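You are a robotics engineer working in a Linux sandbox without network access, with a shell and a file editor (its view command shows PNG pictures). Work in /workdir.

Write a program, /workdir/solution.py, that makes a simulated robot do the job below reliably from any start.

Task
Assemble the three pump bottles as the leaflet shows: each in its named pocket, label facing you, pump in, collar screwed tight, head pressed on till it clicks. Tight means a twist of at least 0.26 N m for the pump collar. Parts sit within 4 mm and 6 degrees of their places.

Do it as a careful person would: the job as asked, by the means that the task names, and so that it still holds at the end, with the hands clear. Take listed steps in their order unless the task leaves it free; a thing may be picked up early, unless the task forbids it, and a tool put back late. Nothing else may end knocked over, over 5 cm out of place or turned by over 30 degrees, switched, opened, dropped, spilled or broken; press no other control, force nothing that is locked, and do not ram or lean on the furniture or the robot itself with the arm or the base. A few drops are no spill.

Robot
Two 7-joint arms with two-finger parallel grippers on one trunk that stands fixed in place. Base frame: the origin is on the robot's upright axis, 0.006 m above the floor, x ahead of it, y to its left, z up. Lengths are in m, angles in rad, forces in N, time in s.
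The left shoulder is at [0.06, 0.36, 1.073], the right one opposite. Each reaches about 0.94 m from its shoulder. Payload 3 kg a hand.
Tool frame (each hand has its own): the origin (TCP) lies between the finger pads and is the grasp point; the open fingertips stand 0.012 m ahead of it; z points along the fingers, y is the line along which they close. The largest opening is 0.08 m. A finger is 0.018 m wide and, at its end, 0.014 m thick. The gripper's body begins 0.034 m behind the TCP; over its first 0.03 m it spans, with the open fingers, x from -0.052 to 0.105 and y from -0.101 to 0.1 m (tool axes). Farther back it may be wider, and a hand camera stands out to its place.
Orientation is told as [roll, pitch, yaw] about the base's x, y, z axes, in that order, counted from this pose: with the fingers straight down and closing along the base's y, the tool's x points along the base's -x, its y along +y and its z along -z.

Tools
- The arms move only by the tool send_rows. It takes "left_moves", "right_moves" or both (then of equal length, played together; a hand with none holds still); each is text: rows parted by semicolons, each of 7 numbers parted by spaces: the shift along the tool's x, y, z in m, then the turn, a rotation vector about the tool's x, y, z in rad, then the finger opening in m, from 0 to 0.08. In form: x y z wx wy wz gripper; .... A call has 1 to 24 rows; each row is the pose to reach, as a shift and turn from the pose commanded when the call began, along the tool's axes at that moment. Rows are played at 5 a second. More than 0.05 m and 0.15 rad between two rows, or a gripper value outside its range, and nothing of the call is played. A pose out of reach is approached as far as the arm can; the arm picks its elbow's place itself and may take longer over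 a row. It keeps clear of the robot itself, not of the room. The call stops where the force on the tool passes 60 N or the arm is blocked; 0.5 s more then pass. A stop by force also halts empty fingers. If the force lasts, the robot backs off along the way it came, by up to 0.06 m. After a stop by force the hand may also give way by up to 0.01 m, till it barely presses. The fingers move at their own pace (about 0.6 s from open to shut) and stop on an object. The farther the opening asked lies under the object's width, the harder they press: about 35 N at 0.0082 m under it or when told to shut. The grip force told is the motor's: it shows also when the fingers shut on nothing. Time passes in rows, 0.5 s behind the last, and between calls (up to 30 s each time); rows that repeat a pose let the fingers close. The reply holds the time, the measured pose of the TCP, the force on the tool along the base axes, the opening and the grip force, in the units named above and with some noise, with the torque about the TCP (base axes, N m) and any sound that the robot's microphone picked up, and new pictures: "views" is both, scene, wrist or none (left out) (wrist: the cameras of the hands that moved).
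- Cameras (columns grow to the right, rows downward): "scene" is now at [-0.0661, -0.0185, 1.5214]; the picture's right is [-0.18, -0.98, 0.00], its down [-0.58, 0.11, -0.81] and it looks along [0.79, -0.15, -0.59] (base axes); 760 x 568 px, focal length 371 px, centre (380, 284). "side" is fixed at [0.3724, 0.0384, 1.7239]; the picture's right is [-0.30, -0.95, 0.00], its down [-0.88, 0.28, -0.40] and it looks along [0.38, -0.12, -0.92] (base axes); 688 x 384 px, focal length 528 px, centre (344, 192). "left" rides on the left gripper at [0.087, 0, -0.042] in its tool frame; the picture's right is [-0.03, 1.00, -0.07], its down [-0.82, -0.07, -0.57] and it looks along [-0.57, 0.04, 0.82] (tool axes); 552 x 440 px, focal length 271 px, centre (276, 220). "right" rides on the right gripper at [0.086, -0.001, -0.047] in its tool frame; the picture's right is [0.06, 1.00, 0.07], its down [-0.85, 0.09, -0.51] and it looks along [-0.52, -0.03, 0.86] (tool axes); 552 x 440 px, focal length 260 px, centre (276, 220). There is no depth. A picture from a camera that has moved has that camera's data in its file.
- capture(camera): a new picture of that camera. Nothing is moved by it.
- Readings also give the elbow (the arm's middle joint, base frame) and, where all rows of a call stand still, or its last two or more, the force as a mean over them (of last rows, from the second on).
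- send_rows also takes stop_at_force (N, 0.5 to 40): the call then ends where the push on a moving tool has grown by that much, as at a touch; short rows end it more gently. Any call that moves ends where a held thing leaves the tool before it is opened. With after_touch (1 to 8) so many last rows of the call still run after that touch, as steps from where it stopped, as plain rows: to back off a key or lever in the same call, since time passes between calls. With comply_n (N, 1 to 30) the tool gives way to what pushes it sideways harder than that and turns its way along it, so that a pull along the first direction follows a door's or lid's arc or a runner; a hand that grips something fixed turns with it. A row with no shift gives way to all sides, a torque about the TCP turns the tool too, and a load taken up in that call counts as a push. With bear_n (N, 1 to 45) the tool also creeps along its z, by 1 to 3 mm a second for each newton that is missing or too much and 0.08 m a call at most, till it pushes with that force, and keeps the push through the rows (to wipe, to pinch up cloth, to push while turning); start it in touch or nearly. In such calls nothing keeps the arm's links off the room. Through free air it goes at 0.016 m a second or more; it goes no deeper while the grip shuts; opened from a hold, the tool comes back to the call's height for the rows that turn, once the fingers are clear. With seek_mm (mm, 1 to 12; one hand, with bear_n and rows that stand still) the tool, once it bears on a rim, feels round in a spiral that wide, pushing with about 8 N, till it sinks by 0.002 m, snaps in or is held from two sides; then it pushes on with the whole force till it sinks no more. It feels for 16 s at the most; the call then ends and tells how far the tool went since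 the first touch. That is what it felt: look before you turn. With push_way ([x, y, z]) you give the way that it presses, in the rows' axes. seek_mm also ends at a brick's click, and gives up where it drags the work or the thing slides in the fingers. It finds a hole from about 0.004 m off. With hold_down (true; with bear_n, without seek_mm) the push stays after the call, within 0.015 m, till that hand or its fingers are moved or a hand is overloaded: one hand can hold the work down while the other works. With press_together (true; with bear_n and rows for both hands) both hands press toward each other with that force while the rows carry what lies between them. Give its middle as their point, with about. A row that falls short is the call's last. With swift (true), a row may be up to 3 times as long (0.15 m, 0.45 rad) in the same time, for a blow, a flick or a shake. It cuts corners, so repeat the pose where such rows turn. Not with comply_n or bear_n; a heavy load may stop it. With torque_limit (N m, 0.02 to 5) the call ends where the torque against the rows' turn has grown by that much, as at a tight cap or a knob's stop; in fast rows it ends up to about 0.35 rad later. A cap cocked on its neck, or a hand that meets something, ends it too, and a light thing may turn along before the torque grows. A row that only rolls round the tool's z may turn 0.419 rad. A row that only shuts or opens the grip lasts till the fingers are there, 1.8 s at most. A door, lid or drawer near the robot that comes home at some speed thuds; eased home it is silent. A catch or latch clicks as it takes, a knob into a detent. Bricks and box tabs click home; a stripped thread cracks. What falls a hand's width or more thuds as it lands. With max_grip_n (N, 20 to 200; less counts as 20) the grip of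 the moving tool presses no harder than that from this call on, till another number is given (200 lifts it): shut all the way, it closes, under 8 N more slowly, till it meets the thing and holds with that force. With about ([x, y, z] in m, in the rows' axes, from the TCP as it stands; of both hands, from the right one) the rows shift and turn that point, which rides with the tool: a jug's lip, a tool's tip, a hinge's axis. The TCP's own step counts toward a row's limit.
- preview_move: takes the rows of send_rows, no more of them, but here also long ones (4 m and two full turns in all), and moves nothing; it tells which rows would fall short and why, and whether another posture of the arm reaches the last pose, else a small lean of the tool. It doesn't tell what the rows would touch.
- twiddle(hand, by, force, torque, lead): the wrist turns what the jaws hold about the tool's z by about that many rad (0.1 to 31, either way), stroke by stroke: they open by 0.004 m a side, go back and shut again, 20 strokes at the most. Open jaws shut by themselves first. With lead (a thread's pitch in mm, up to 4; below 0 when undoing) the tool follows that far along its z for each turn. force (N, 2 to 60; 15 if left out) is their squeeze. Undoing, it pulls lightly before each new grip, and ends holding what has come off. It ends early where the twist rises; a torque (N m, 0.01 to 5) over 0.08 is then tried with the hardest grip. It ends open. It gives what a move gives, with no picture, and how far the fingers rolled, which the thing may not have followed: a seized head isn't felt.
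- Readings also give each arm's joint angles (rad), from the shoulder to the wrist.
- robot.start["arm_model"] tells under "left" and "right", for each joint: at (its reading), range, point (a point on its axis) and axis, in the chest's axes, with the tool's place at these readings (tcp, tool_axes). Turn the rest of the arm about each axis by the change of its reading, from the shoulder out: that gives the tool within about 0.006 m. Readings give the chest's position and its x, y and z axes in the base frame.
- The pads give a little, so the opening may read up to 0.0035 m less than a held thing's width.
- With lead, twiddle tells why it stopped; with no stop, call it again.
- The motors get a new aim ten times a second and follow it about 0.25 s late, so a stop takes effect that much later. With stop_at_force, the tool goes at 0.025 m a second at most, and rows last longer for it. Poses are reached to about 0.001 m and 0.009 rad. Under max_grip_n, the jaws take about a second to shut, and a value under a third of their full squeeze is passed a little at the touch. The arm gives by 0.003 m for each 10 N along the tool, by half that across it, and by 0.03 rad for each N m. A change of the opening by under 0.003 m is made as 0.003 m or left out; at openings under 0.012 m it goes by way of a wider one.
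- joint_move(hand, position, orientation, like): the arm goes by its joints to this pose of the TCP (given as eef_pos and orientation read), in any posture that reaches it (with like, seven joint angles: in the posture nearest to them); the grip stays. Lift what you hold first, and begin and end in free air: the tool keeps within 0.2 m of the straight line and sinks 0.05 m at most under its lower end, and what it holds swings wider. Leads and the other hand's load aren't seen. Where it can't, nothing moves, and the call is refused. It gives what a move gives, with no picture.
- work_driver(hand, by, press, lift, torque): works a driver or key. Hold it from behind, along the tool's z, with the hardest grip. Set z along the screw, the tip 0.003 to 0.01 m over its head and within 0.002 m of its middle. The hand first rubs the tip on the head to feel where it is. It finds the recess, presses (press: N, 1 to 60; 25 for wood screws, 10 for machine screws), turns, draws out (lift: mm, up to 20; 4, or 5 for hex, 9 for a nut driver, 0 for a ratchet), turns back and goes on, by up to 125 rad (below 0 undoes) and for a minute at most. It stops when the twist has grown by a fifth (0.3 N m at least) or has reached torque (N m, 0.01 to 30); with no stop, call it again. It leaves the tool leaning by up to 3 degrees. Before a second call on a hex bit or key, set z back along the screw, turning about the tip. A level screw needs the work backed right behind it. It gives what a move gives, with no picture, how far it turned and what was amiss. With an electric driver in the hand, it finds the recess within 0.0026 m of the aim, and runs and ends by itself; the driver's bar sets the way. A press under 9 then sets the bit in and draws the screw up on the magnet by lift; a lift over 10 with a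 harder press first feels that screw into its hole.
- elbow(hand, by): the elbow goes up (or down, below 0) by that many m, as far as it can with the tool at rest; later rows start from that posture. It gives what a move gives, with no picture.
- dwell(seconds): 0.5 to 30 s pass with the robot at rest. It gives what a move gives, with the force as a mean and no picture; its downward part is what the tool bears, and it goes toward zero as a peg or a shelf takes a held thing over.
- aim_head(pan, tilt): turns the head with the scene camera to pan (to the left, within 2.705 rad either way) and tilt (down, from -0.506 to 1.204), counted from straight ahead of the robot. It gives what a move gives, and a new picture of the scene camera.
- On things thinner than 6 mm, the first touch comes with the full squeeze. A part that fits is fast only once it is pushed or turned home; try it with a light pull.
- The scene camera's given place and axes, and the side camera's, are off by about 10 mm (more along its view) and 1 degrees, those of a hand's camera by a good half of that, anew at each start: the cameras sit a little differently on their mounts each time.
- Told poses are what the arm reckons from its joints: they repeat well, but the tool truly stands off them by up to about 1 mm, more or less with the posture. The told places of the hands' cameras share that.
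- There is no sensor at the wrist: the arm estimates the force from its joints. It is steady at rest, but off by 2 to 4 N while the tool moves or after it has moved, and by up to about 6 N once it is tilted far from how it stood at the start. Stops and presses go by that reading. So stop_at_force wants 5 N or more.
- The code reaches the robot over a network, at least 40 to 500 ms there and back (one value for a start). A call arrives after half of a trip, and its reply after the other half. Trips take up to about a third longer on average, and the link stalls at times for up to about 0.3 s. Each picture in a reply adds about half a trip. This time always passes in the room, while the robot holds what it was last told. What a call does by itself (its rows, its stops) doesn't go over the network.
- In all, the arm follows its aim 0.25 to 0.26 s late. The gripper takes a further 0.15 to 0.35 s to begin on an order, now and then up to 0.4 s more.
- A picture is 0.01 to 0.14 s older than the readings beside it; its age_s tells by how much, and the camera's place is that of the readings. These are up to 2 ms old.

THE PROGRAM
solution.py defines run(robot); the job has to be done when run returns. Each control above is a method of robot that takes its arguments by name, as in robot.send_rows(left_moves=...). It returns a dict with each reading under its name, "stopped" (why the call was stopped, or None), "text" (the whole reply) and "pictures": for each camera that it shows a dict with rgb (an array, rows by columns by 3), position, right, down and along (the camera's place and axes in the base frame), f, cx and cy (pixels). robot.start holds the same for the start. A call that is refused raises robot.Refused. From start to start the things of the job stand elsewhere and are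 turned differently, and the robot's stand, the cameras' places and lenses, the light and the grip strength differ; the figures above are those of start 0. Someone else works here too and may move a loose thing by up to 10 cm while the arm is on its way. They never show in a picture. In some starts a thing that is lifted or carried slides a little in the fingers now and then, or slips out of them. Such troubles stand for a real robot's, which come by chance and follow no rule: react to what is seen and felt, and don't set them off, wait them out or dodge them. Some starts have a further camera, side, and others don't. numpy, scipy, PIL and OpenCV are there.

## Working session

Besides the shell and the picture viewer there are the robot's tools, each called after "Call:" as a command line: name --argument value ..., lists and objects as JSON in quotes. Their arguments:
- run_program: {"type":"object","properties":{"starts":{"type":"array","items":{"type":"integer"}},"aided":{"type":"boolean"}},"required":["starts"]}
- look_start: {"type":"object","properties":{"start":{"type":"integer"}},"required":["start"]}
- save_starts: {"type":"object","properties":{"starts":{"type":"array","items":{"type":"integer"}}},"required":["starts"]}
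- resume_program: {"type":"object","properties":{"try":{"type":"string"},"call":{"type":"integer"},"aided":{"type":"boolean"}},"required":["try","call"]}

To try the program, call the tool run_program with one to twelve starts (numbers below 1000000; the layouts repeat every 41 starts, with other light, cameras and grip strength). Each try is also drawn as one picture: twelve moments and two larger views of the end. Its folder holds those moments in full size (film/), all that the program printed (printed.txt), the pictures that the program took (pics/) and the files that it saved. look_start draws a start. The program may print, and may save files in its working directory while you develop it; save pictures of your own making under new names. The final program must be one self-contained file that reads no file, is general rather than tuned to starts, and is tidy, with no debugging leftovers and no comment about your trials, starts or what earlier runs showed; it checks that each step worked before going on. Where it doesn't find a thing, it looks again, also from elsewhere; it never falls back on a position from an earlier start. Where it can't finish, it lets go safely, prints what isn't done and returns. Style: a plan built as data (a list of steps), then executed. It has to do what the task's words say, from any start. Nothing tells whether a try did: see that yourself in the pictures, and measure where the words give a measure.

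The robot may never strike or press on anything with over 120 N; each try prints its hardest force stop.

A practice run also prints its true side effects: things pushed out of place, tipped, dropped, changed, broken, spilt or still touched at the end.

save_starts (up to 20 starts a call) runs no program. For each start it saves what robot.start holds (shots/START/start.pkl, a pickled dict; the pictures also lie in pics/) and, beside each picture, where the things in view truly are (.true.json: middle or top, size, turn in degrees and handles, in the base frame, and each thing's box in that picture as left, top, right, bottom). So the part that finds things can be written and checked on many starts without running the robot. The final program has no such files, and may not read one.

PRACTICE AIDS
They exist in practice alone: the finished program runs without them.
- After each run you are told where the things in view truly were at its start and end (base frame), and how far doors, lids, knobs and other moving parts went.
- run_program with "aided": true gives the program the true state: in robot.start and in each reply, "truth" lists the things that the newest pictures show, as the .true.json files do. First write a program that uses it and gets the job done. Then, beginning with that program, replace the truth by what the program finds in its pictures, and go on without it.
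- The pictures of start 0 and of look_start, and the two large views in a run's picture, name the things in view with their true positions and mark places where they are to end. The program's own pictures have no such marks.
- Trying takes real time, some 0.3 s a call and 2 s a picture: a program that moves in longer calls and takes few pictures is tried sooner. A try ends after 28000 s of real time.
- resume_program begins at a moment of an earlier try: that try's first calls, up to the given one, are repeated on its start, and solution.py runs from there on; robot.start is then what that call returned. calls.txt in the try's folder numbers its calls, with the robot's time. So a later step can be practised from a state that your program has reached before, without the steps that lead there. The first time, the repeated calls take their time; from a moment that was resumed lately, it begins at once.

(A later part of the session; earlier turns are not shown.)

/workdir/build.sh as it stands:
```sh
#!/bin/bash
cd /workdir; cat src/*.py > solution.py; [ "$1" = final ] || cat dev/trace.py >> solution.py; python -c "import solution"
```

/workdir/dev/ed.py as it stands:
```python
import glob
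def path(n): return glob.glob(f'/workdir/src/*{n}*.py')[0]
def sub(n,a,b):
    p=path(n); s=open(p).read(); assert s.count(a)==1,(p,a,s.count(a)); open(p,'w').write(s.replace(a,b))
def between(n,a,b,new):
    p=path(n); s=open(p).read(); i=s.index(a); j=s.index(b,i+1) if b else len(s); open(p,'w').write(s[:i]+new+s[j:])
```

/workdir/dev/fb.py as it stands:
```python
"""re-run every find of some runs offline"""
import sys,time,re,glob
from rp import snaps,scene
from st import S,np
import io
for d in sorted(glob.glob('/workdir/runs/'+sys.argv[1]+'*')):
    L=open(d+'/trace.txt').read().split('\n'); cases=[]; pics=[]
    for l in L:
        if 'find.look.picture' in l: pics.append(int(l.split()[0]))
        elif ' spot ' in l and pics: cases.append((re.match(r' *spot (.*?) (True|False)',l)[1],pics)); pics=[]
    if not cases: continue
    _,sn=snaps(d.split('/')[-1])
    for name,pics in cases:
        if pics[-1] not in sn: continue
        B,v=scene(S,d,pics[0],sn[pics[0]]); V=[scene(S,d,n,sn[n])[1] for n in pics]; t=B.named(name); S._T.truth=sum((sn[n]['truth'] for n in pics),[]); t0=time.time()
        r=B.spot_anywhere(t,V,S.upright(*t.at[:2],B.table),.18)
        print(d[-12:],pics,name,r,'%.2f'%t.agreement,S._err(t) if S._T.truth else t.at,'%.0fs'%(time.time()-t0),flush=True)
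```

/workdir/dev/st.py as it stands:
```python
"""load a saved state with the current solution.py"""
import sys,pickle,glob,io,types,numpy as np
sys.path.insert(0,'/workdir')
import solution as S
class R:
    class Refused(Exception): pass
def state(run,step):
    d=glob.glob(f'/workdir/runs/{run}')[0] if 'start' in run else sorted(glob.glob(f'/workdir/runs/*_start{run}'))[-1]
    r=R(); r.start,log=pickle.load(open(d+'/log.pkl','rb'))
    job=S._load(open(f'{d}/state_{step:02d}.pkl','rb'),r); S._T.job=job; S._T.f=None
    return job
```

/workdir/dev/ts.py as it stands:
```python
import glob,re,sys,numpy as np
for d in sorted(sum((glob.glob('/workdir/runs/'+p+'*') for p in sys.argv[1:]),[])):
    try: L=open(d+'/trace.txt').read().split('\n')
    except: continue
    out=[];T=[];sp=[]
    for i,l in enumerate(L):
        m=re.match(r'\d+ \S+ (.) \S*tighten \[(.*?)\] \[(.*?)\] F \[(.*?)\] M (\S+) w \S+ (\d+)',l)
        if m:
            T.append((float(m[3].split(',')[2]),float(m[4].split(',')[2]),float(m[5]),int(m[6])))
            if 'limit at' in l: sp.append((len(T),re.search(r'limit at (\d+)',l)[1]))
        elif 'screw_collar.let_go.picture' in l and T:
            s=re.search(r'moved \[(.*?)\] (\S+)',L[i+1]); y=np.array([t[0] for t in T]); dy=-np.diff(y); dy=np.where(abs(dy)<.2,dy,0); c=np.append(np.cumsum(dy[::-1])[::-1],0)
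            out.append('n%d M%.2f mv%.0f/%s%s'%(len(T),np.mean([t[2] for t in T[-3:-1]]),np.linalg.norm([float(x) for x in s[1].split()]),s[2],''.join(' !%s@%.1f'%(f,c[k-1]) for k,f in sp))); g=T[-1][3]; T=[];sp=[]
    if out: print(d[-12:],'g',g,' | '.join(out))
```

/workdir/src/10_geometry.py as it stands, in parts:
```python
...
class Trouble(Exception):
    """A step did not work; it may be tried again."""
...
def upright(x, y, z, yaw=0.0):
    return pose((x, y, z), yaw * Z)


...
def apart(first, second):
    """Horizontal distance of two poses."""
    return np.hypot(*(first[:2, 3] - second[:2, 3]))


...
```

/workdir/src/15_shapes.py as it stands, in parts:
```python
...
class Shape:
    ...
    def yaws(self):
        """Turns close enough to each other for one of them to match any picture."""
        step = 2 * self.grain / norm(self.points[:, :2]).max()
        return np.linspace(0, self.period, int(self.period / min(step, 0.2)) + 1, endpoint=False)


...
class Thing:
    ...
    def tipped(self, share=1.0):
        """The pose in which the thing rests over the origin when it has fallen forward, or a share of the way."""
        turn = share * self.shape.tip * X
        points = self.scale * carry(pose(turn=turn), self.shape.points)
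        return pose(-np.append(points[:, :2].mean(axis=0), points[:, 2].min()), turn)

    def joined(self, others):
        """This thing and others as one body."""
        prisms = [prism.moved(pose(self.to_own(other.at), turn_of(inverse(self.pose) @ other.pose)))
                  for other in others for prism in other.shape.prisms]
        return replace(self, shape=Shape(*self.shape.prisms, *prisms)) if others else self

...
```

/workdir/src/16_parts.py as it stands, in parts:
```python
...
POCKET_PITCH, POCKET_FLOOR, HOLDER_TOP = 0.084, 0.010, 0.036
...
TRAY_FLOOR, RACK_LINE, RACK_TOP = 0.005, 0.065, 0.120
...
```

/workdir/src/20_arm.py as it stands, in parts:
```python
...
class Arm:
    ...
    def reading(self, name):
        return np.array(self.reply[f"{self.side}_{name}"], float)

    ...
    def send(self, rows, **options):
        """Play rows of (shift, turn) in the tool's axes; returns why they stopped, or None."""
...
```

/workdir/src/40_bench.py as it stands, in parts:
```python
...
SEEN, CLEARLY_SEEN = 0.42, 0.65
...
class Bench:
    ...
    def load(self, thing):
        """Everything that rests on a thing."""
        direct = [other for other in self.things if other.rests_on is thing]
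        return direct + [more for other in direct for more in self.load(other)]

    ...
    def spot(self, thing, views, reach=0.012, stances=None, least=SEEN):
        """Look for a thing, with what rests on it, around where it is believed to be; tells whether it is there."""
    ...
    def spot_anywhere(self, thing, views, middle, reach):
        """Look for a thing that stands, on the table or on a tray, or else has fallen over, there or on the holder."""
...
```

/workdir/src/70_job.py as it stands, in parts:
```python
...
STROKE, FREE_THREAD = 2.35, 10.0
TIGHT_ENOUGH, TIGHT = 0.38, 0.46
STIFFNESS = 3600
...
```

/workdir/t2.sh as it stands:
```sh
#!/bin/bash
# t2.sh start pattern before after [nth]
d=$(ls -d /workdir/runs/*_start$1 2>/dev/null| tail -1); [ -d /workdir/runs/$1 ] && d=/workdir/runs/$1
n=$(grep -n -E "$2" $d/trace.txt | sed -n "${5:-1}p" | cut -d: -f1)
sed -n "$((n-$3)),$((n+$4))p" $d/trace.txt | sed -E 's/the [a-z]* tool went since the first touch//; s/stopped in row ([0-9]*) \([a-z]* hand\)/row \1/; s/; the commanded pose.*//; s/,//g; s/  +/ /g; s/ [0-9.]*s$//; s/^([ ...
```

```bash
cd /workdir && cat resume.sh && python - <<'E'
import sys; sys.path.insert(0,'dev')
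from ed import *
between('70','    @staticmethod\n    def tighten','    def press_head','''    @staticmethod
    def tighten(arm, idle):
        """Turn in small steps, bearing down so that the holder stays; tells whether the twist reached its measure."""
        turned, twists, stops = 0, [0] * 6, 0
        bearing_down = [(press / STIFFNESS * Z, 0 * Z) for press in (10, 18, 25)]
        arm.send(bearing_down)
        while turned < STROKE:
            step, press = (0.1, 25) if np.mean(twists[-2:]) < 0.15 else (0.035, min(40, arm.reading("finger_force")))
            feed = (press - arm.reading("ft_force")[2]) / STIFFNESS
            if arm.send([(np.clip(feed, -0.003, 0.003) * Z, step * Z)]):
                stops += 1
                if stops > 2 or arm.send(bearing_down):
                    raise Trouble("the hand was stopped on the collar")
            turned += step
            twists.append(arm.twist - idle)
            if np.mean(twists[-3:]) > TIGHT or np.mean(twists[-6:]) > TIGHT_ENOUGH:
                break
        arm.send([(0 * Z, -0.015 * Z)] * 5, bear_n=1)
        return turned < STROKE

''')
between('40','    def spot_anywhere','    def refresh_tray','''    def spot_anywhere(self, thing, views, middle, reach):
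        """Look for a thing that stands, or else has fallen over, on the table, on a tray or on the holder."""
        over_holder = thing is not self.holder and apart(middle, self.holder.pose) < 0.18
        standing = [[middle @ upright(0, 0, floor * self.scale, yaw)
                     for floor in floors for yaw in thing.joined(self.load(thing)).shape.yaws()]
                    for floors in ((0, TRAY_FLOOR), (POCKET_FLOOR, HOLDER_TOP))[:1 + over_holder]]
        fallen = [[middle @ upright(0, 0, floor, yaw) @ thing.tipped(share) for yaw in np.arange(0, 2 * np.pi, 0.18)]
                  for floor, share in ((0.003, 1), (HOLDER_TOP, 1), (0.003, 0.75)) if thing.shape.tip]
        return (self.spot(thing, views, reach, standing, CLEARLY_SEEN if fallen else SEEN)
                or bool(fallen) and self.spot(thing, views, reach, standing + fallen))

''')
E
./build.sh; cd dev; python fb.py 034_start239; cd ..; ./resume.sh 034_start238 9 10
```

```text
#!/bin/bash
# resume.sh rundir from to
cd /workdir; ./build.sh; python - "$@" >> solution.py <<'PY'
import sys,zlib,base64
d,a,b=sys.argv[1:4]
print('_STATE=%r\n_FROM=%s;_TO=%s'%(base64.b64encode(zlib.compress(open(f'runs/{d}/state_{int(a):02d}.pkl','rb').read(),9)),a,b))
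PY
grep "== STEP $2 " runs/$1/trace.txt; wc -c solution.py
034_start239 [71, 73] blue bottle True 0.81 [0.6027 0.025  0.7453] 4s
034_start239 [200, 202] first collar True 0.69 [ 0.7697 -0.1824  0.74  ] 0s
== STEP 9 screw the left collar tight after call 160
123072 solution.py
```

Call:
resume_program --try "034_start238" --call 160

```text
start 238: the program ran to its end; ended at 466 s after 86 calls; force stops 0; side effects: none; picture: runs/035_start238/film.png
truly, at the start (base frame, m): stone bottle holder middle [0.769, 0.103, 0.755], turned -160.0 degrees; brown shampoo bottle middle [0.785, 0.386, 0.801], turned -127.0 degrees; pump with dip tube middle [0.791, -0.136, 0.823], turned 120.0 degrees; green conditioner bottle middle [0.745, 0.474, 0.801], turned 75.0 degrees; pump with dip tube middle [0.779, -0.212, 0.823], turned 137.0 degrees; blue body wash bottle middle [0.66, 0.352, 0.801], turned -131.0 degrees; pump with dip tube middle [0.767, -0.288, 0.823], turned -49.0 degrees; pump collar middle [0.732, -0.116, 0.75], turned -120.0 degrees; pump head middle [0.649, -0.1, 0.753], turned 17.0 degrees; pump collar middle [0.692, -0.213, 0.75], turned 47.0 degrees; pump head middle [0.648, -0.182, 0.753], turned -79.0 degrees; pump collar middle [0.7, -0.291, 0.75], turned -50.0 degrees; pump head middle [0.615, -0.256, 0.753], turned 37.0 degrees; pump tray middle [0.713, -0.201, 0.798], turned -99.0 degrees; bottle tray middle [0.734, 0.413, 0.744], turned -115.0 degrees
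truly, at the end (base frame, m): stone bottle holder middle [0.611, 0.109, 0.755], turned -90.0 degrees; brown shampoo bottle middle [0.611, 0.196, 0.806], turned -91.0 degrees; pump with dip tube middle [0.61, 0.023, 0.829], turned 128.0 degrees; green conditioner bottle middle [0.612, 0.11, 0.806], turned -90.0 degrees; pump with dip tube middle [0.612, 0.196, 0.829], turned -169.0 degrees; blue body wash bottle middle [0.61, 0.023, 0.806], turned -90.0 degrees; pump with dip tube middle [0.611, 0.11, 0.829], turned -3.0 degrees; pump collar middle [0.732, -0.117, 0.75], turned -120.0 degrees; pump head middle [0.649, -0.1, 0.753], turned 17.0 degrees; pump collar middle [0.611, 0.196, 0.862], turned 24.0 degrees; pump head middle [0.648, -0.183, 0.753], turned -79.0 degrees; pump collar middle [0.7, -0.292, 0.75], turned -50.0 degrees; pump head middle [0.615, -0.257, 0.753], turned 37.0 degrees; bottle tray middle [0.734, 0.413, 0.744], turned -115.0 degrees
clock 465.8 calls 86 cpu 2
```

```bash
cd /workdir && ./t2.sh 238 "let_go.picture" 16 3 | cut -c1-150; ./resume.sh 029_start214 13 14
```

```text
69 l tighten [.6136 .1955 .8723] [.002 .002 -1.695] F [-3.2 .2 26.8] M -.06 w .0367 44
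70 l tighten [.6135 .1954 .8723] [.001 .002 -1.798] F [-2.6 1.9 23.1] M .08 w .0367 43
71 l tighten [.6136 .1955 .8722] [.002 .0 -1.895] F [-3.1 1.7 27.1] M .0 w .0367 43
72 l tighten [.6136 .1954 .8722] [.002 .0 -1.995] F [-3.5 1.7 24.4] M .03 w .0367 43
73 l tighten [.6137 .1953 .8721] [.0 .005 -2.094] F [-3.1 1.0 26.5] M .04 w .0367 43
74 l tighten [.6135 .1954 .8721] [.002 .005 -2.195] F [-1.7 1.6 25.1] M -.14 w .0367 43
75 l tighten [.6136 .1954 .872] [.002 .005 -2.295] F [-1.7 1.7 23.9] M .04 w .0367 43
76 l tighten [.6137 .1955 .8719] [.004 .005 -2.393] F [-3.0 1.9 24.6] M .1 w .0367 43
77 l tighten [.6136 .1956 .8719] [.003 .005 -2.494] F [-3.7 2.6 24.1] M .0 w .0367 43
78 l tighten [.6136 .1956 .8718] [.004 .009 -2.586] F [-3.2 2.4 24.7] M .31 w .0367 43
79 l tighten [.6134 .1957 .8718] [.004 .01 -2.62] F [-2.9 2.0 29.5] M .35 w .0367 43
80 l tighten [.6137 .1957 .8716] [.0 .007 -2.655] F [-6.8 2.5 37.4] M .43 w .0367 43
81 l tighten [.6138 .1958 .8715] [.002 .011 -2.684] F [-6.9 2.8 37.5] M .47 w .0367 44
82 l tighten [.6123 .1959 .8718] [-.002 .002 -2.686] F [3.3 .4 2.6] M .17 w .0367 43
83 l let_go.release [.6113 .197 .8704] [-.005 -.007 -2.686] F [1.7 .2 .0] M .1 w .0626 0
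84 l let_go.move [.6117 .1963 .8887] [.0 .002 -2.685] F [-.1 -.7 -.4] M -.12 w .0626 0
85 PIC left screw_collar.let_go.picture
 spot holder True .74 moved [ .6 -.5 . ] .6 no truth
 axis third collar .80 [. .1 .8] .0 no truth
86 l let_go.move [.6119 .1961 .9418] [.0 .002 -2.685] F [1.0 1.4 -.4] M .04 w .0626 0
== STEP 13 screw the right collar tight after call 330
124757 solution.py
```

Call:
resume_program --try "029_start214" --call 330

```text
start 214: the program ran to its end; ended at 603 s after 69 calls; force stops 0; side effects: none; picture: runs/036_start214/film.png
truly, at the start (base frame, m): stone bottle holder middle [0.792, -0.038, 0.765], turned 174.0 degrees; brown shampoo bottle middle [0.651, 0.277, 0.808], turned -156.0 degrees; pump with dip tube middle [0.789, -0.192, 0.827], turned 111.0 degrees; green conditioner bottle middle [0.718, 0.352, 0.808], turned -116.0 degrees; pump with dip tube middle [0.804, -0.26, 0.827], turned -158.0 degrees; blue body wash bottle middle [0.633, 0.438, 0.808], turned 62.0 degrees; pump with dip tube middle [0.82, -0.329, 0.827], turned 166.0 degrees; pump collar middle [0.723, -0.223, 0.761], turned -166.0 degrees; pump head middle [0.654, -0.217, 0.763], turned -100.0 degrees; pump collar middle [0.744, -0.284, 0.761], turned 44.0 degrees; pump head middle [0.664, -0.295, 0.763], turned 12.0 degrees; pump collar middle [0.747, -0.347, 0.761], turned -69.0 degrees; pump head middle [0.677, -0.361, 0.763], turned -29.0 degrees; bottle tray middle [0.686, 0.367, 0.757], turned -88.0 degrees; pump tray middle [0.745, -0.274, 0.805], turned -77.0 degrees
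truly, at the end (base frame, m): stone bottle holder middle [0.651, 0.045, 0.765], turned -99.0 degrees; brown shampoo bottle middle [0.662, 0.123, 0.812], turned -99.0 degrees; pump with dip tube middle [0.65, 0.045, 0.833], turned 112.0 degrees; green conditioner bottle middle [0.651, 0.045, 0.812], turned -100.0 degrees; pump with dip tube middle [0.663, 0.123, 0.833], turned -134.0 degrees; blue body wash bottle middle [0.639, -0.033, 0.812], turned -99.0 degrees; pump with dip tube middle [0.639, -0.033, 0.833], turned 174.0 degrees; pump collar middle [0.662, 0.123, 0.863], turned -147.0 degrees; pump head middle [0.655, -0.217, 0.763], turned -100.0 degrees; pump collar middle [0.639, -0.033, 0.863], turned 43.0 degrees; pump head middle [0.664, -0.296, 0.763], turned 11.0 degrees; pump collar middle [0.651, 0.045, 0.863], turned -61.0 degrees; pump head middle [0.677, -0.362, 0.763], turned -29.0 degrees; pump tray middle [0.745, -0.276, 0.805], turned -78.0 degrees; bottle tray middle [0.686, 0.367, 0.757], turned -88.0 degrees; pump bottle leaflet middle [1.079, -0.026, 0.881], turned -94.0 degrees
clock 603.2 calls 69 cpu 2
```

```bash
cd /workdir && ./t2.sh 214 "let_go.picture" 22 3 | cut -c1-150; grep "spot holder" runs/029_start214/trace.txt | cut -c1-70 | awk '{printf "%s ", $(NF-2)}' | head -c 0;  grep -A1 "screw_collar.*picture" runs/029_start214/trace.txt | grep spot
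```

```text
46 r tighten [.6414 -.0323 .87] [.0 -.011 .323] F [-1.8 -2.8 25.0] M .13 w .0333 60
47 r tighten [.6396 -.0335 .8704] [.002 -.009 .331] F [1.3 .1 2.2] M .1 w .0333 60
48 r release [.6386 -.034 .8693] [.003 .0 .34] F [-.3 -.2 .2] M -.02 w .0592 0
49 r roll_to [.6395 -.0344 .8712] [.005 -.003 2.722] F [.4 .6 -.9] M -.11 w .0592 0
50 r grip [.6394 -.0342 .8711] [.007 -.004 2.721] F [.4 .3 -.9] M -.12 w .0328 60
51 r tighten [.6395 -.0337 .871] [.01 -.003 2.719] F [-.1 -.6 10.3] M -.08 w .0328 60
52 r tighten [.6395 -.0336 .871] [.009 -.002 2.623] F [-2.8 -1.9 16.4] M .01 w .0328 60
53 r tighten [.6397 -.0335 .8709] [.01 -.002 2.524] F [-4.1 -3.1 22.6] M -.05 w .0328 60
54 r tighten [.64 -.0333 .8709] [.01 -.002 2.424] F [-4.0 -3.8 23.0] M -.1 w .0328 60
55 r tighten [.6402 -.0332 .8706] [.011 -.001 2.327] F [-4.0 -3.4 25.6] M -.03 w .0328 60
56 r tighten [.6402 -.0332 .8706] [.009 .0 2.22] F [-3.9 -4.2 25.0] M -.01 w .0328 60
57 r tighten [.6403 -.0332 .8705] [.009 .0 2.122] F [-2.5 -2.0 23.5] M -.07 w .0328 60
58 r tighten [.6402 -.0332 .8705] [.009 .0 2.026] F [-1.8 -3.2 23.7] M .09 w .0328 60
59 r tighten [.6405 -.033 .8705] [.009 .0 1.932] F [-1.2 -.4 23.4] M -.01 w .0328 60
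60 r tighten [.6404 -.0331 .8705] [.009 .0 1.836] F [-1.8 -2.4 25.5] M .31 w .0328 60
61 r tighten [.6417 -.0331 .8705] [.011 -.002 1.738] F [-.4 -2.4 24.5] M .33 w .0328 60
62 r tighten [.6415 -.0331 .8705] [.009 -.002 1.709] F [-.7 -2.2 28.6] M .49 w .0328 60
63 r tighten [.6425 -.0326 .8706] [.011 -.002 1.669] F [.4 -2.3 35.0] M .56 w .0328 60
64 r tighten [.6423 -.0326 .8706] [.009 -.001 1.644] F [.4 -3.0 37.0] M .45 w .0328 60
65 r tighten [.6387 -.0339 .8709] [.005 -.002 1.635] F [1.4 .9 .7] M -.07 w .0328 60
66 r let_go.release [.639 -.0342 .8705] [.005 .0 1.635] F [.5 -.5 .7] M -.08 w .0587 0
67 r let_go.move [.6388 -.0341 .8892] [.005 -.002 1.635] F [-.1 -.8 .3] M -.16 w .0587 0
68 PIC right screw_collar.let_go.picture
 spot holder True .75 moved [10.9 1. . ] -7.6 no truth
 axis first collar .76 [ .1 -. .1] .0 no truth
69 r let_go.move [.6383 -.0333 .9407] [.005 -.002 1.635] F [-2.0 1.0 .1] M .06 w .0587 0
   spot holder True 0.72 moved [0.2 1.4 0. ] 0.5 err [-0.6  0.8  0.4] yaw 0 tilt 0/0 0.2s
   spot holder True 0.75 moved [0.6 2.5 0. ] -0.2 err [1.  0.4 0.4] yaw 1 tilt 0/0 0.2s
   spot holder True 0.76 moved [0.3 0.2 0. ] 0.2 err [0.4 0.1 0.4] yaw 0 tilt 0/0 0.3s
   spot holder True 0.75 moved [-0.1  1.9  0. ] -0.9 err [0.3 0.  0.4] yaw -0 tilt 0/0 0.2s
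   spot holder True 0.76 moved [0.5 0.8 0. ] 0.2 err [0.2 0.1 0.4] yaw -0 tilt 0/0 0.3s
   spot holder True 0.76 moved [5.6 0.4 0. ] -4.0 err [-0.2  0.5  0.4] yaw -0 tilt 0/0 0.2s
```

```bash
cd /workdir && python - <<'E'
import sys; sys.path.insert(0,'dev')
from ed import *
between('70','        bearing_down = [(press','                stops += 1','''        bearing_down = [(press / STIFFNESS * Z, 0 * Z) for press in (15, 25, 35)]
        arm.send(bearing_down)
        while turned < STROKE:
            seated = np.mean(twists[-2:]) > 0.15 or twists[-1] > 0.22
            missing = (min(40, arm.reading("finger_force")) if seated else 27) - arm.reading("ft_force")[2]
            step = 0.1 if not seated else 0.035 if missing < 7 else 0.01
            if arm.send([(np.clip(missing / STIFFNESS, -0.004, 0.004) * Z, step * Z)]):
''')
E
./resume.sh 029_start214 13 14
```

```text
== STEP 13 screw the right collar tight after call 330
124837 solution.py
```

Call:
resume_program --try "029_start214" --call 330

```text
start 214: the program ran to its end; ended at 606 s after 72 calls; force stops 0; side effects: none; picture: runs/037_start214/film.png
truly, at the start (base frame, m): stone bottle holder middle [0.792, -0.038, 0.765], turned 174.0 degrees; brown shampoo bottle middle [0.651, 0.277, 0.808], turned -156.0 degrees; pump with dip tube middle [0.789, -0.192, 0.827], turned 111.0 degrees; green conditioner bottle middle [0.718, 0.352, 0.808], turned -116.0 degrees; pump with dip tube middle [0.804, -0.26, 0.827], turned -158.0 degrees; blue body wash bottle middle [0.633, 0.438, 0.808], turned 62.0 degrees; pump with dip tube middle [0.82, -0.329, 0.827], turned 166.0 degrees; pump collar middle [0.723, -0.223, 0.761], turned -166.0 degrees; pump head middle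 [0.654, -0.217, 0.763], turned -100.0 degrees; pump collar middle [0.744, -0.284, 0.761], turned 44.0 degrees; pump head middle [0.664, -0.295, 0.763], turned 12.0 degrees; pump collar middle [0.747, -0.347, 0.761], turned -69.0 degrees; pump head middle [0.677, -0.361, 0.763], turned -29.0 degrees; bottle tray middle [0.686, 0.367, 0.757], turned -88.0 degrees; pump tray middle [0.745, -0.274, 0.805], turned -77.0 degrees
truly, at the end (base frame, m): stone bottle holder middle [0.646, 0.046, 0.765], turned -95.0 degrees; brown shampoo bottle middle [0.652, 0.124, 0.812], turned -96.0 degrees; pump with dip tube middle [0.645, 0.046, 0.833], turned 115.0 degrees; green conditioner bottle middle [0.645, 0.046, 0.812], turned -96.0 degrees; pump with dip tube middle [0.652, 0.125, 0.833], turned -130.0 degrees; blue body wash bottle middle [0.639, -0.033, 0.812], turned -96.0 degrees; pump with dip tube middle [0.638, -0.033, 0.833], turned 178.0 degrees; pump collar middle [0.652, 0.124, 0.863], turned -144.0 degrees; pump head middle [0.655, -0.217, 0.763], turned -100.0 degrees; pump collar middle [0.639, -0.033, 0.863], turned 48.0 degrees; pump head middle [0.664, -0.296, 0.763], turned 11.0 degrees; pump collar middle [0.645, 0.046, 0.863], turned -57.0 degrees; pump head middle [0.677, -0.362, 0.763], turned -29.0 degrees; pump tray middle [0.745, -0.276, 0.805], turned -78.0 degrees; bottle tray middle [0.686, 0.367, 0.757], turned -88.0 degrees; pump bottle leaflet middle [1.079, -0.026, 0.881], turned -94.0 degrees
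clock 605.6 calls 72 cpu 2
```

```bash
cd /workdir && ./t2.sh 214 "let_go.picture" 20 3 | cut -c1-150
```

```text
51 r grip [.6388 -.0345 .8717] [.005 -.004 2.728] F [-.4 .4 -.2] M -.07 w .033 60
52 r tighten [.64 -.0337 .8714] [.005 -.002 2.728] F [-3.0 -2.0 16.8] M .03 w .033 60
53 r tighten [.6402 -.0337 .8713] [.005 -.002 2.629] F [-4.2 -2.1 22.5] M .0 w .033 59
54 r tighten [.6403 -.0336 .8712] [.003 .0 2.525] F [-2.5 -2.1 24.0] M -.11 w .033 60
55 r tighten [.6404 -.0335 .8712] [.003 .0 2.428] F [-2.9 -4.1 26.3] M -.06 w .033 60
56 r tighten [.6405 -.0335 .8711] [.002 .0 2.328] F [-3.4 -3.2 26.4] M -.01 w .033 60
57 r tighten [.6407 -.0332 .8711] [.001 .0 2.227] F [-3.6 -3.8 27.6] M -.07 w .033 60
58 r tighten [.6407 -.0332 .871] [.002 .0 2.126] F [-2.8 -2.5 25.4] M .0 w .033 60
59 r tighten [.6408 -.0331 .871] [.003 .0 2.028] F [-3.1 -2.3 27.3] M -.13 w .033 60
60 r tighten [.6408 -.0331 .871] [.004 .0 1.932] F [-4.0 -2.8 27.3] M .22 w .033 60
61 r tighten [.6411 -.0329 .871] [.004 .0 1.922] F [-5.0 -3.5 32.9] M .18 w .033 60
62 r tighten [.6416 -.0327 .8711] [.004 .0 1.909] F [-4.8 -3.5 36.3] M .23 w .033 60
63 r tighten [.6416 -.0327 .8711] [.003 .002 1.885] F [-4.0 -4.6 37.4] M .45 w .033 60
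64 r tighten [.6419 -.0324 .8711] [.004 .0 1.85] F [-4.3 -3.3 39.3] M .37 w .033 60
65 r tighten [.6421 -.0324 .8711] [.002 .0 1.819] F [-3.4 -2.7 38.8] M .32 w .033 59
66 r tighten [.6428 -.0323 .8711] [.002 .0 1.782] F [-1.1 -2.5 38.6] M .27 w .033 60
67 r tighten [.6426 -.0324 .871] [.0 .0 1.752] F [-2.3 -3.6 40.3] M .51 w .033 60
68 r tighten [.6388 -.0341 .8713] [.002 .0 1.747] F [1.1 -.1 1.0] M -.12 w .033 60
69 r let_go.release [.6388 -.0341 .8712] [.002 .0 1.747] F [-.1 .1 1.1] M -.11 w .059 0
70 r let_go.move [.6388 -.0349 .8889] [.002 -.002 1.747] F [-.4 -.4 .5] M -.12 w .059 0
71 PIC right screw_collar.let_go.picture
 spot holder True .76 moved [5.3 1.1 . ] -4.0 no truth
 axis first collar .78 [ .1 . -. ] .0 no truth
72 r let_go.move [.6393 -.0342 .9413] [.002 -.002 1.747] F [.0 .1 .8] M -.15 w .059 0
```

```bash
cd /workdir && ./build.sh
```

```text
(no output)
```

Call:
run_program --starts '[237,238,240,241,242,243]'

```text
start 237: the program ran to its end; ended at 871 s after 430 calls; force stops 0; side effects: none; picture: runs/038_start237/film.png
truly, at the start (base frame, m): stone bottle holder middle [0.782, 0.061, 0.749], turned 26.0 degrees; brown shampoo bottle middle [0.688, 0.348, 0.793], turned -142.0 degrees; pump with dip tube middle [0.753, -0.118, 0.813], turned 170.0 degrees; green conditioner bottle middle [0.68, 0.509, 0.793], turned -111.0 degrees; pump with dip tube middle [0.768, -0.19, 0.813], turned 148.0 degrees; blue body wash bottle middle [0.774, 0.379, 0.793], turned -100.0 degrees; pump with dip tube middle [0.784, -0.261, 0.813], turned 80.0 degrees; pump collar middle [0.681, -0.143, 0.745], turned -122.0 degrees; pump head middle [0.626, -0.146, 0.747], turned -35.0 degrees; pump collar middle [0.72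, -0.204, 0.745], turned -41.0 degrees; pump head middle [0.655, -0.221, 0.747], turned 62.0 degrees; pump collar middle [0.727, -0.258, 0.745], turned 61.0 degrees; pump head middle [0.635, -0.29, 0.747], turned 52.0 degrees; pump tray middle [0.706, -0.203, 0.79], turned -78.0 degrees
truly, at the end (base frame, m): stone bottle holder middle [0.614, 0.097, 0.749], turned -90.0 degrees; brown shampoo bottle middle [0.615, 0.179, 0.798], turned -90.0 degrees; pump with dip tube middle [0.613, 0.015, 0.819], turned -174.0 degrees; green conditioner bottle middle [0.614, 0.097, 0.798], turned -90.0 degrees; pump with dip tube middle [0.615, 0.18, 0.819], turned 174.0 degrees; blue body wash bottle middle [0.613, 0.015, 0.798], turned -91.0 degrees; pump with dip tube middle [0.614, 0.097, 0.819], turned 120.0 degrees; pump collar middle [0.615, 0.179, 0.851], turned -21.0 degrees; pump head middle [0.602, 0.18, 0.891], turned -90.0 degrees; pump collar middle [0.613, 0.015, 0.851], turned 38.0 degrees; pump head middle [0.602, 0.097, 0.891], turned -90.0 degrees; pump collar middle [0.614, 0.097, 0.851], turned 132.0 degrees; pump head middle [0.6, 0.015, 0.891], turned -91.0 degrees
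The three bottles are assembled.
clock 870.7 calls 430 cpu 71

start 238: the program ran to its end; ended at 1050 s after 579 calls; force stops 0; side effects: none; picture: runs/038_start238/film.png
truly, at the start (base frame, m): stone bottle holder middle [0.769, 0.103, 0.755], turned -160.0 degrees; brown shampoo bottle middle [0.785, 0.386, 0.801], turned -127.0 degrees; pump with dip tube middle [0.791, -0.136, 0.823], turned 120.0 degrees; green conditioner bottle middle [0.745, 0.474, 0.801], turned 75.0 degrees; pump with dip tube middle [0.779, -0.212, 0.823], turned 137.0 degrees; blue body wash bottle middle [0.66, 0.352, 0.801], turned -131.0 degrees; pump with dip tube middle [0.767, -0.288, 0.823], turned -49.0 degrees; pump collar middle [0.732, -0.116, 0.75], turned -120.0 degrees; pump head middle [0.649, -0.1, 0.753], turned 17.0 degrees; pump collar middle [0.692, -0.213, 0.75], turned 47.0 degrees; pump head middle [0.648, -0.182, 0.753], turned -79.0 degrees; pump collar middle [0.7, -0.291, 0.75], turned -50.0 degrees; pump head middle [0.615, -0.256, 0.753], turned 37.0 degrees; pump tray middle [0.713, -0.201, 0.798], turned -99.0 degrees; bottle tray middle [0.734, 0.413, 0.744], turned -115.0 degrees
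truly, at the end (base frame, m): stone bottle holder middle [0.612, 0.11, 0.755], turned -91.0 degrees; brown shampoo bottle middle [0.613, 0.197, 0.806], turned -91.0 degrees; pump with dip tube middle [0.611, 0.023, 0.829], turned 143.0 degrees; green conditioner bottle middle [0.612, 0.11, 0.806], turned -91.0 degrees; pump with dip tube middle [0.613, 0.196, 0.829], turned -173.0 degrees; blue body wash bottle middle [0.611, 0.024, 0.806], turned -91.0 degrees; pump with dip tube middle [0.612, 0.11, 0.829], turned -19.0 degrees; pump collar middle [0.612, 0.11, 0.862], turned -150.0 degrees; pump head middle [0.598, 0.024, 0.905], turned -94.0 degrees; pump collar middle [0.613, 0.197, 0.862], turned 28.0 degrees; pump head middle [0.6, 0.196, 0.905], turned -91.0 degrees; pump collar middle [0.611, 0.024, 0.862], turned -111.0 degrees; pump head middle [0.599, 0.11, 0.905], turned -92.0 degrees
Trying to put the right head on: the second head does not sit in its place.
The three bottles are assembled.
clock 1049.6 calls 579 cpu 98

start 240: the program ran to its end; ended at 889 s after 542 calls; force stops 0; side effects: none; picture: runs/038_start240/film.png
truly, at the start (base frame, m): stone bottle holder middle [0.734, 0.178, 0.759], turned 169.0 degrees; brown shampoo bottle middle [0.735, 0.398, 0.804], turned -57.0 degrees; pump with dip tube middle [0.762, -0.048, 0.825], turned 149.0 degrees; green conditioner bottle middle [0.62, 0.473, 0.804], turned 74.0 degrees; pump with dip tube middle [0.763, -0.123, 0.825], turned -94.0 degrees; blue body wash bottle middle [0.636, 0.344, 0.804], turned -18.0 degrees; pump with dip tube middle [0.764, -0.198, 0.825], turned 127.0 degrees; pump collar middle [0.698, -0.067, 0.755], turned -115.0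 degrees; pump head middle [0.62, -0.026, 0.757], turned -81.0 degrees; pump collar middle [0.679, -0.126, 0.755], turned 137.0 degrees; pump head middle [0.619, -0.112, 0.757], turned 11.0 degrees; pump collar middle [0.679, -0.197, 0.755], turned 177.0 degrees; pump head middle [0.621, -0.178, 0.757], turned 173.0 degrees; pump tray middle [0.699, -0.124, 0.801], turned -89.0 degrees; bottle tray middle [0.675, 0.4, 0.749], turned -98.0 degrees
truly, at the end (base frame, m): stone bottle holder middle [0.572, 0.147, 0.759], turned -83.0 degrees; brown shampoo bottle middle [0.563, 0.231, 0.809], turned -84.0 degrees; pump with dip tube middle [0.581, 0.065, 0.831], turned 165.0 degrees; green conditioner bottle middle [0.571, 0.147, 0.809], turned -84.0 degrees; pump with dip tube middle [0.562, 0.23, 0.831], turned -38.0 degrees; blue body wash bottle middle [0.581, 0.064, 0.809], turned -84.0 degrees; pump with dip tube middle [0.571, 0.147, 0.831], turned 162.0 degrees; pump collar middle [0.581, 0.064, 0.863], turned -154.0 degrees; pump head middle [0.559, 0.146, 0.904], turned -84.0 degrees; pump collar middle [0.571, 0.147, 0.863], turned 103.0 degrees; pump head middle [0.55, 0.229, 0.904], turned -84.0 degrees; pump collar middle [0.563, 0.231, 0.863], turned 121.0 degrees; pump head middle [0.568, 0.063, 0.904], turned -84.0 degrees; bottle tray middle [0.675, 0.4, 0.749], turned -98.0 degrees
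The three bottles are assembled.
clock 888.6 calls 542 cpu 89

start 241: the program ran to its end; ended at 984 s after 587 calls; force stops 0; side effects: none; picture: runs/038_start241/film.png
truly, at the start (base frame, m): stone bottle holder middle [0.875, 0.085, 0.763], turned 87.0 degrees; brown shampoo bottle middle [0.72, 0.465, 0.806], turned 117.0 degrees; pump with dip tube middle [0.825, -0.154, 0.826], turned -32.0 degrees; green conditioner bottle middle [0.789, 0.342, 0.806], turned 71.0 degrees; pump with dip tube middle [0.804, -0.223, 0.826], turned -151.0 degrees; blue body wash bottle middle [0.656, 0.329, 0.806], turned 81.0 degrees; pump with dip tube middle [0.783, -0.292, 0.826], turned 101.0 degrees; pump collar middle [0.768, -0.126, 0.758], turned 18.0 degrees; pump head middle [0.708, -0.128, 0.761], turned 63.0 degrees; pump collar middle [0.734, -0.186, 0.758], turned 10.0 degrees; pump head middle [0.693, -0.192, 0.761], turned -166.0 degrees; pump collar middle [0.717, -0.293, 0.758], turned 46.0 degrees; pump head middle [0.656, -0.271, 0.761], turned -50.0 degrees; bottle tray middle [0.736, 0.388, 0.754], turned -112.0 degrees; pump tray middle [0.744, -0.205, 0.803], turned -107.0 degrees
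truly, at the end (base frame, m): stone bottle holder middle [0.638, 0.102, 0.763], turned -91.0 degrees; brown shampoo bottle middle [0.64, 0.183, 0.811], turned -91.0 degrees; pump with dip tube middle [0.636, 0.023, 0.832], turned 9.0 degrees; green conditioner bottle middle [0.638, 0.102, 0.811], turned -91.0 degrees; pump with dip tube middle [0.64, 0.183, 0.832], turned -86.0 degrees; blue body wash bottle middle [0.636, 0.022, 0.811], turned -91.0 degrees; pump with dip tube middle [0.638, 0.102, 0.832], turned 145.0 degrees; pump collar middle [0.638, 0.102, 0.863], turned -27.0 degrees; pump head middle [0.624, 0.022, 0.902], turned -87.0 degrees; pump collar middle [0.64, 0.183, 0.863], turned -28.0 degrees; pump head middle [0.626, 0.102, 0.903], turned -92.0 degrees; pump collar middle [0.636, 0.022, 0.863], turned -65.0 degrees; pump head middle [0.628, 0.183, 0.903], turned -90.0 degrees
The three bottles are assembled.
clock 983.7 calls 587 cpu 82

start 242: the program ran to its end; ended at 828 s after 424 calls; force stops 0; side effects: none; picture: runs/038_start242/film.png
truly, at the start (base frame, m): stone bottle holder middle [0.749, 0.127, 0.768], turned 175.0 degrees; brown shampoo bottle middle [0.625, 0.381, 0.814], turned 122.0 degrees; pump with dip tube middle [0.775, -0.11, 0.837], turned -129.0 degrees; green conditioner bottle middle [0.697, 0.55, 0.814], turned 34.0 degrees; pump with dip tube middle [0.77, -0.187, 0.837], turned 141.0 degrees; blue body wash bottle middle [0.747, 0.427, 0.814], turned -69.0 degrees; pump with dip tube middle [0.764, -0.265, 0.837], turned 97.0 degrees; pump collar middle [0.696, -0.125, 0.763], turned 22.0 degrees; pump head middle [0.642, -0.084, 0.766], turned 0.0 degrees; pump collar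 middle [0.69, -0.18, 0.763], turned 97.0 degrees; pump head middle [0.633, -0.168, 0.766], turned -177.0 degrees; pump collar middle [0.682, -0.255, 0.763], turned -78.0 degrees; pump head middle [0.632, -0.282, 0.766], turned 62.0 degrees; pump tray middle [0.702, -0.182, 0.812], turned -94.0 degrees; bottle tray middle [0.691, 0.458, 0.757], turned -114.0 degrees
truly, at the end (base frame, m): stone bottle holder middle [0.583, 0.128, 0.768], turned -92.0 degrees; brown shampoo bottle middle [0.585, 0.215, 0.82], turned -92.0 degrees; pump with dip tube middle [0.58, 0.039, 0.843], turned -127.0 degrees; green conditioner bottle middle [0.583, 0.127, 0.82], turned -92.0 degrees; pump with dip tube middle [0.585, 0.214, 0.843], turned -170.0 degrees; blue body wash bottle middle [0.58, 0.04, 0.82], turned -92.0 degrees; pump with dip tube middle [0.583, 0.127, 0.843], turned 110.0 degrees; pump collar middle [0.58, 0.04, 0.877], turned 160.0 degrees; pump head middle [0.572, 0.215, 0.92], turned -92.0 degrees; pump collar middle [0.583, 0.127, 0.877], turned -164.0 degrees; pump head middle [0.57, 0.127, 0.92], turned -91.0 degrees; pump collar middle [0.585, 0.215, 0.877], turned 59.0 degrees; pump head middle [0.567, 0.04, 0.92], turned -91.0 degrees; bottle tray middle [0.691, 0.458, 0.757], turned -114.0 degrees
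The three bottles are assembled.
clock 828.1 calls 424 cpu 81

start 243: the program ran to its end; ended at 897 s after 582 calls; force stops 0; side effects: none; picture: runs/038_start243/film.png
truly, at the start (base frame, m): stone bottle holder middle [0.794, 0.123, 0.749], turned -28.0 degrees; brown shampoo bottle middle [0.662, 0.327, 0.791], turned -29.0 degrees; pump with dip tube middle [0.789, -0.132, 0.81], turned -163.0 degrees; green conditioner bottle middle [0.722, 0.416, 0.791], turned -104.0 degrees; pump with dip tube middle [0.792, -0.202, 0.81], turned -81.0 degrees; blue body wash bottle middle [0.601, 0.459, 0.791], turned -114.0 degrees; pump with dip tube middle [0.795, -0.271, 0.81], turned -173.0 degrees; pump collar middle [0.714, -0.125, 0.745], turned 54.0 degrees; pump head middle [0.657, -0.124, 0.747], turned 55.0 degrees; pump collar middle [0.745, -0.192, 0.745], turned -144.0 degrees; pump head middle [0.682, -0.187, 0.747], turned 114.0 degrees; pump collar middle [0.71, -0.261, 0.745], turned 62.0 degrees; pump head middle [0.655, -0.272, 0.747], turned 13.0 degrees; pump tray middle [0.732, -0.205, 0.788], turned -87.0 degrees; bottle tray middle [0.678, 0.396, 0.741], turned -77.0 degrees
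truly, at the end (base frame, m): stone bottle holder middle [0.628, 0.084, 0.749], turned -93.0 degrees; brown shampoo bottle middle [0.632, 0.162, 0.795], turned -94.0 degrees; pump with dip tube middle [0.623, 0.006, 0.815], turned -153.0 degrees; green conditioner bottle middle [0.628, 0.085, 0.795], turned -93.0 degrees; pump with dip tube middle [0.632, 0.162, 0.815], turned -42.0 degrees; blue body wash bottle middle [0.624, 0.006, 0.795], turned -93.0 degrees; pump with dip tube middle [0.628, 0.085, 0.815], turned -143.0 degrees; pump collar middle [0.628, 0.085, 0.845], turned 18.0 degrees; pump head middle [0.612, 0.006, 0.884], turned -92.0 degrees; pump collar middle [0.624, 0.006, 0.845], turned 134.0 degrees; pump head middle [0.62, 0.163, 0.884], turned -94.0 degrees; pump collar middle [0.632, 0.162, 0.845], turned -11.0 degrees; pump head middle [0.616, 0.085, 0.884], turned -94.0 degrees; bottle tray middle [0.678, 0.396, 0.741], turned -77.0 degrees
The three bottles are assembled.
clock 897.1 calls 582 cpu 89
```

```bash
cd /workdir; ./t2.sh 238 "does not sit" 30 70 | grep -v "travel\|park\|PIC\|holder" | cut -c1-150; echo; grep -n "axis.*head\|final.*head\|inhand.*head" runs/038_start241/trace.txt | cut -c1-100; python dev/ts.py 038
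```

```text
537 r take.grip [.6449 -.087 .7666] [.001 -.297 2.387] F [-.2 1.5 2.7] M .08 w .0241 43
538 r take.move [.6445 -.0867 .8363] [.002 -.298 2.386] F [2.3 1.4 .4] M .06 w .0241 43
 inhand second head .65 [ 3.6 -. -.6] [ . . -.] no truth
 spot blue bottle True .78 moved [ .2 -. . ] .0 no truth
541 r settle.move [.6134 .0252 .936] [.002 -.298 .49] F [.2 1.1 -.3] M .09 w .0241 43
542 r push_onto_stem.move [.6116 .0279 .9342] [.0 -.298 .49] F [.5 .4 .3] M .02 w .0241 43
543 r push_onto_stem.feel [.6121 .0283 .9297] [.002 -.298 .49] F [.9 1.6 .4] M -.06 w .0241 43 TOUCH
544 r push_onto_stem.move [.6129 .0252 .9324] [.002 -.298 .49] F [.6 1.4 -.2] M -.03 w .0241 43
545 r push_onto_stem.feel [.6132 .0249 .9294] [.002 -.298 .49] F [-.2 1.4 .4] M .06 w .0241 44 TOUCH
546 r shove.feel [.6145 .0277 .9234] [.004 -.323 .491] F [.3 1.9 3.2] M -.05 w .0245 42 TOUCH
547 r let_go.release [.6145 .0277 .9233] [.004 -.321 .49] F [.2 1.9 1.3] M -.04 w .0503 0
548 r let_go.move [.6147 .0274 .941] [.003 -.323 .492] F [.9 2.5 -1.3] M -.15 w .0503 0
 axis second head .29 [ .3 -.5 7.4] -4.1 no truth
550 r let_go.feel [.6145 .0281 .9231] [.003 -.321 .49] F [-.1 1.2 .6] M -.11 w .0503 0
551 r let_go.feel [.608 .0232 .9208] [.003 -.323 .491] F [.4 1.5 -.1] M -.1 w .0503 0
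552 r let_go.move [.6147 .0278 .9418] [.004 -.321 .491] F [.6 .7 -.6] M .01 w .0503 0
 axis second head .31 [ .2 -.4 7.4] -5.1 no truth
554 r let_go.feel [.6145 .0281 .9232] [.004 -.322 .491] F [-.6 1.8 .7] M -.04 w .0503 0
555 r let_go.feel [.6212 .0312 .9265] [.003 -.321 .492] F [-.2 .7 -.4] M .09 w .0503 0
556 r let_go.move [.6149 .0275 .9414] [.004 -.323 .49] F [.7 1.1 .1] M -.05 w .0503 0
 axis second head .31 [ .1 -.4 7.3] -5.2 no truth
!! Trying to put the right head on: the second head does not sit in its place.
558 r feel [.6148 .0277 1.0112] [.004 -.323 .49] F [.2 2.1 .2] M -.02 w .0503 0
 axis second head .58 [ .6 -.2 7.7] -2.7 no truth
== STEP 21 press the right head home after call 564
566 l move [.6108 .0233 .941] [-.002 -.002 -.016] F [1.3 1.2 -.7] M .01 w .0 34
567 l feel [.6113 .023 .9386] [.0 -.002 -.016] F [.0 1.0 -.3] M .0 w .0 33 TOUCH
568 l shove.feel [.6117 .0217 .9381] [-.004 -.007 -.014] F [-.1 -.2 1.8] M -.02 w .0 33 TOUCH
569 l feel [.6114 .0235 .9374] [-.002 .0 -.014] F [.8 .9 1.6] M .11 w .0 33 TOUCH
570 l shove.feel [.6113 .0196 .9288] [-.011 -.008 -.015] F [.0 2.2 4.6] M .07 w .0 33 heard: snap TOUCH
571 l move [.6103 .0237 .9577] [-.002 .0 -.016] F [.2 .3 -.6] M .03 w .0 33
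 axis second head .72 [-. -.3 1.2] -1.9 no truth
== STEP 22 point the right spout to the front after call 572
== STEP 23 check the finished set after call 572
 axis first head .67 [-. -.1 .7] .9 no truth
 axis third head .65 [ . -.1 .8] -.8 no truth
 axis second head .68 [-.1 -.2 .9] -3.2 no truth
 final brown bottle .71 [. .5 .3] -.2 no truth
 final green bottle .59 [1.4 .3 .1] .1 no truth
 final blue bottle .69 [ .2 -.1 .4] -.1 no truth
 final first pump .68 [-.3 -.1 -.2] 151.8 no truth
 final third collar .75 [.1 .5 .4] 6.2 no truth
 final first head .67 [-.2 -.2 .8] .8 no truth
 final third pump .75 [-.1 -.2 -.5] 155.9 no truth
 final second collar .75 [.5 .1 .3] 5.2 no truth
 final third head .65 [ .1 -.2 .8] -.9 no truth
 final second pump .62 [ .1 -.8 -.1] 135.1 no truth
 final first collar .77 [ .3 -.3 .3] -2.3 no truth
 final second head .67 [-.1 -.5 .9] -3.9 no truth
577 l back_off.feel [.5299 .1619 1.08] [.0 -.216 -.508] F [-.1 1.1 -1.0] M .0 w .0799 0
!! The three bottles are assembled.
!! clock 1049.6 calls 579 cpu 98

639:   inhand first head 0.41 [-0.  0.  0.] [-0. -0.  0.] no truth 0.3s
652:   axis first head 0.64 [-0.  -0.2  0.5] 1.1 no truth
662:   axis first head 0.69 [-0.  -0.1  0.4] 0.9 no truth
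677:   inhand third head 0.55 [-0.   0.4 -0. ] [ 0. -0. -0.] no truth 0.3s
690:   axis third head 0.66 [ 0.1 -0.3  0.1] 1.1 no truth
700:   axis third head 0.72 [-0.  -0.1  0.6] -0.4 no truth
715:   inhand second head 0.53 [-0.   0.6  0.4] [-0.  0.  0.] no truth 0.3s
728:   axis second head 0.65 [ 0.1  0.2 -0.1] 2.4 no truth
738:   axis second head 0.68 [-0.   0.3  0.4] 2.0 no truth
749:   axis first head 0.67 [ 0.1 -0.1  0.3] 2.6 no truth
751:   axis third head 0.67 [ 0.1 -0.2  0.1] -0.3 no truth
753:   axis second head 0.67 [ 0.   0.3 -0. ] 0.2 no truth
759:   final first head 0.66 [ 0.5 -0.1 -0.1] 1.2 no truth
762:   final third head 0.67 [ 0.5 -0.6 -0.1] -0.7 no truth
765:   final second head 0.66 [-0.3  0.8  0.2] 1.6 no truth
038_start237 g 65 n28 M0.60 mv1/-0.1 | n24 M0.74 mv0/0.1 | n25 M0.69 mv1/-0.0
038_start238 g 40 n63 M0.51 mv1/-1.3 | n57 M0.52 mv1/-0.0 | n68 M0.66 mv1/-0.9
038_start240 g 49 n59 M0.57 mv1/-0.6 | n62 M0.55 mv1/-0.1 | n57 M0.60 mv1/0.3
038_start241 g 51 n61 M0.50 mv1/-0.5 | n72 M0.50 mv1/-0.1 | n74 M0.50 mv1/-0.7
038_start242 g 46 n28 M0.73 mv8/-6.5 | n24 M0.84 mv2/-2.9 | n20 M0.71 mv1/-0.2
038_start243 g 60 n67 M0.49 mv2/-1.5 | n66 M0.26 mv1/-0.8 | n63 M0.55 mv2/-0.7
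```

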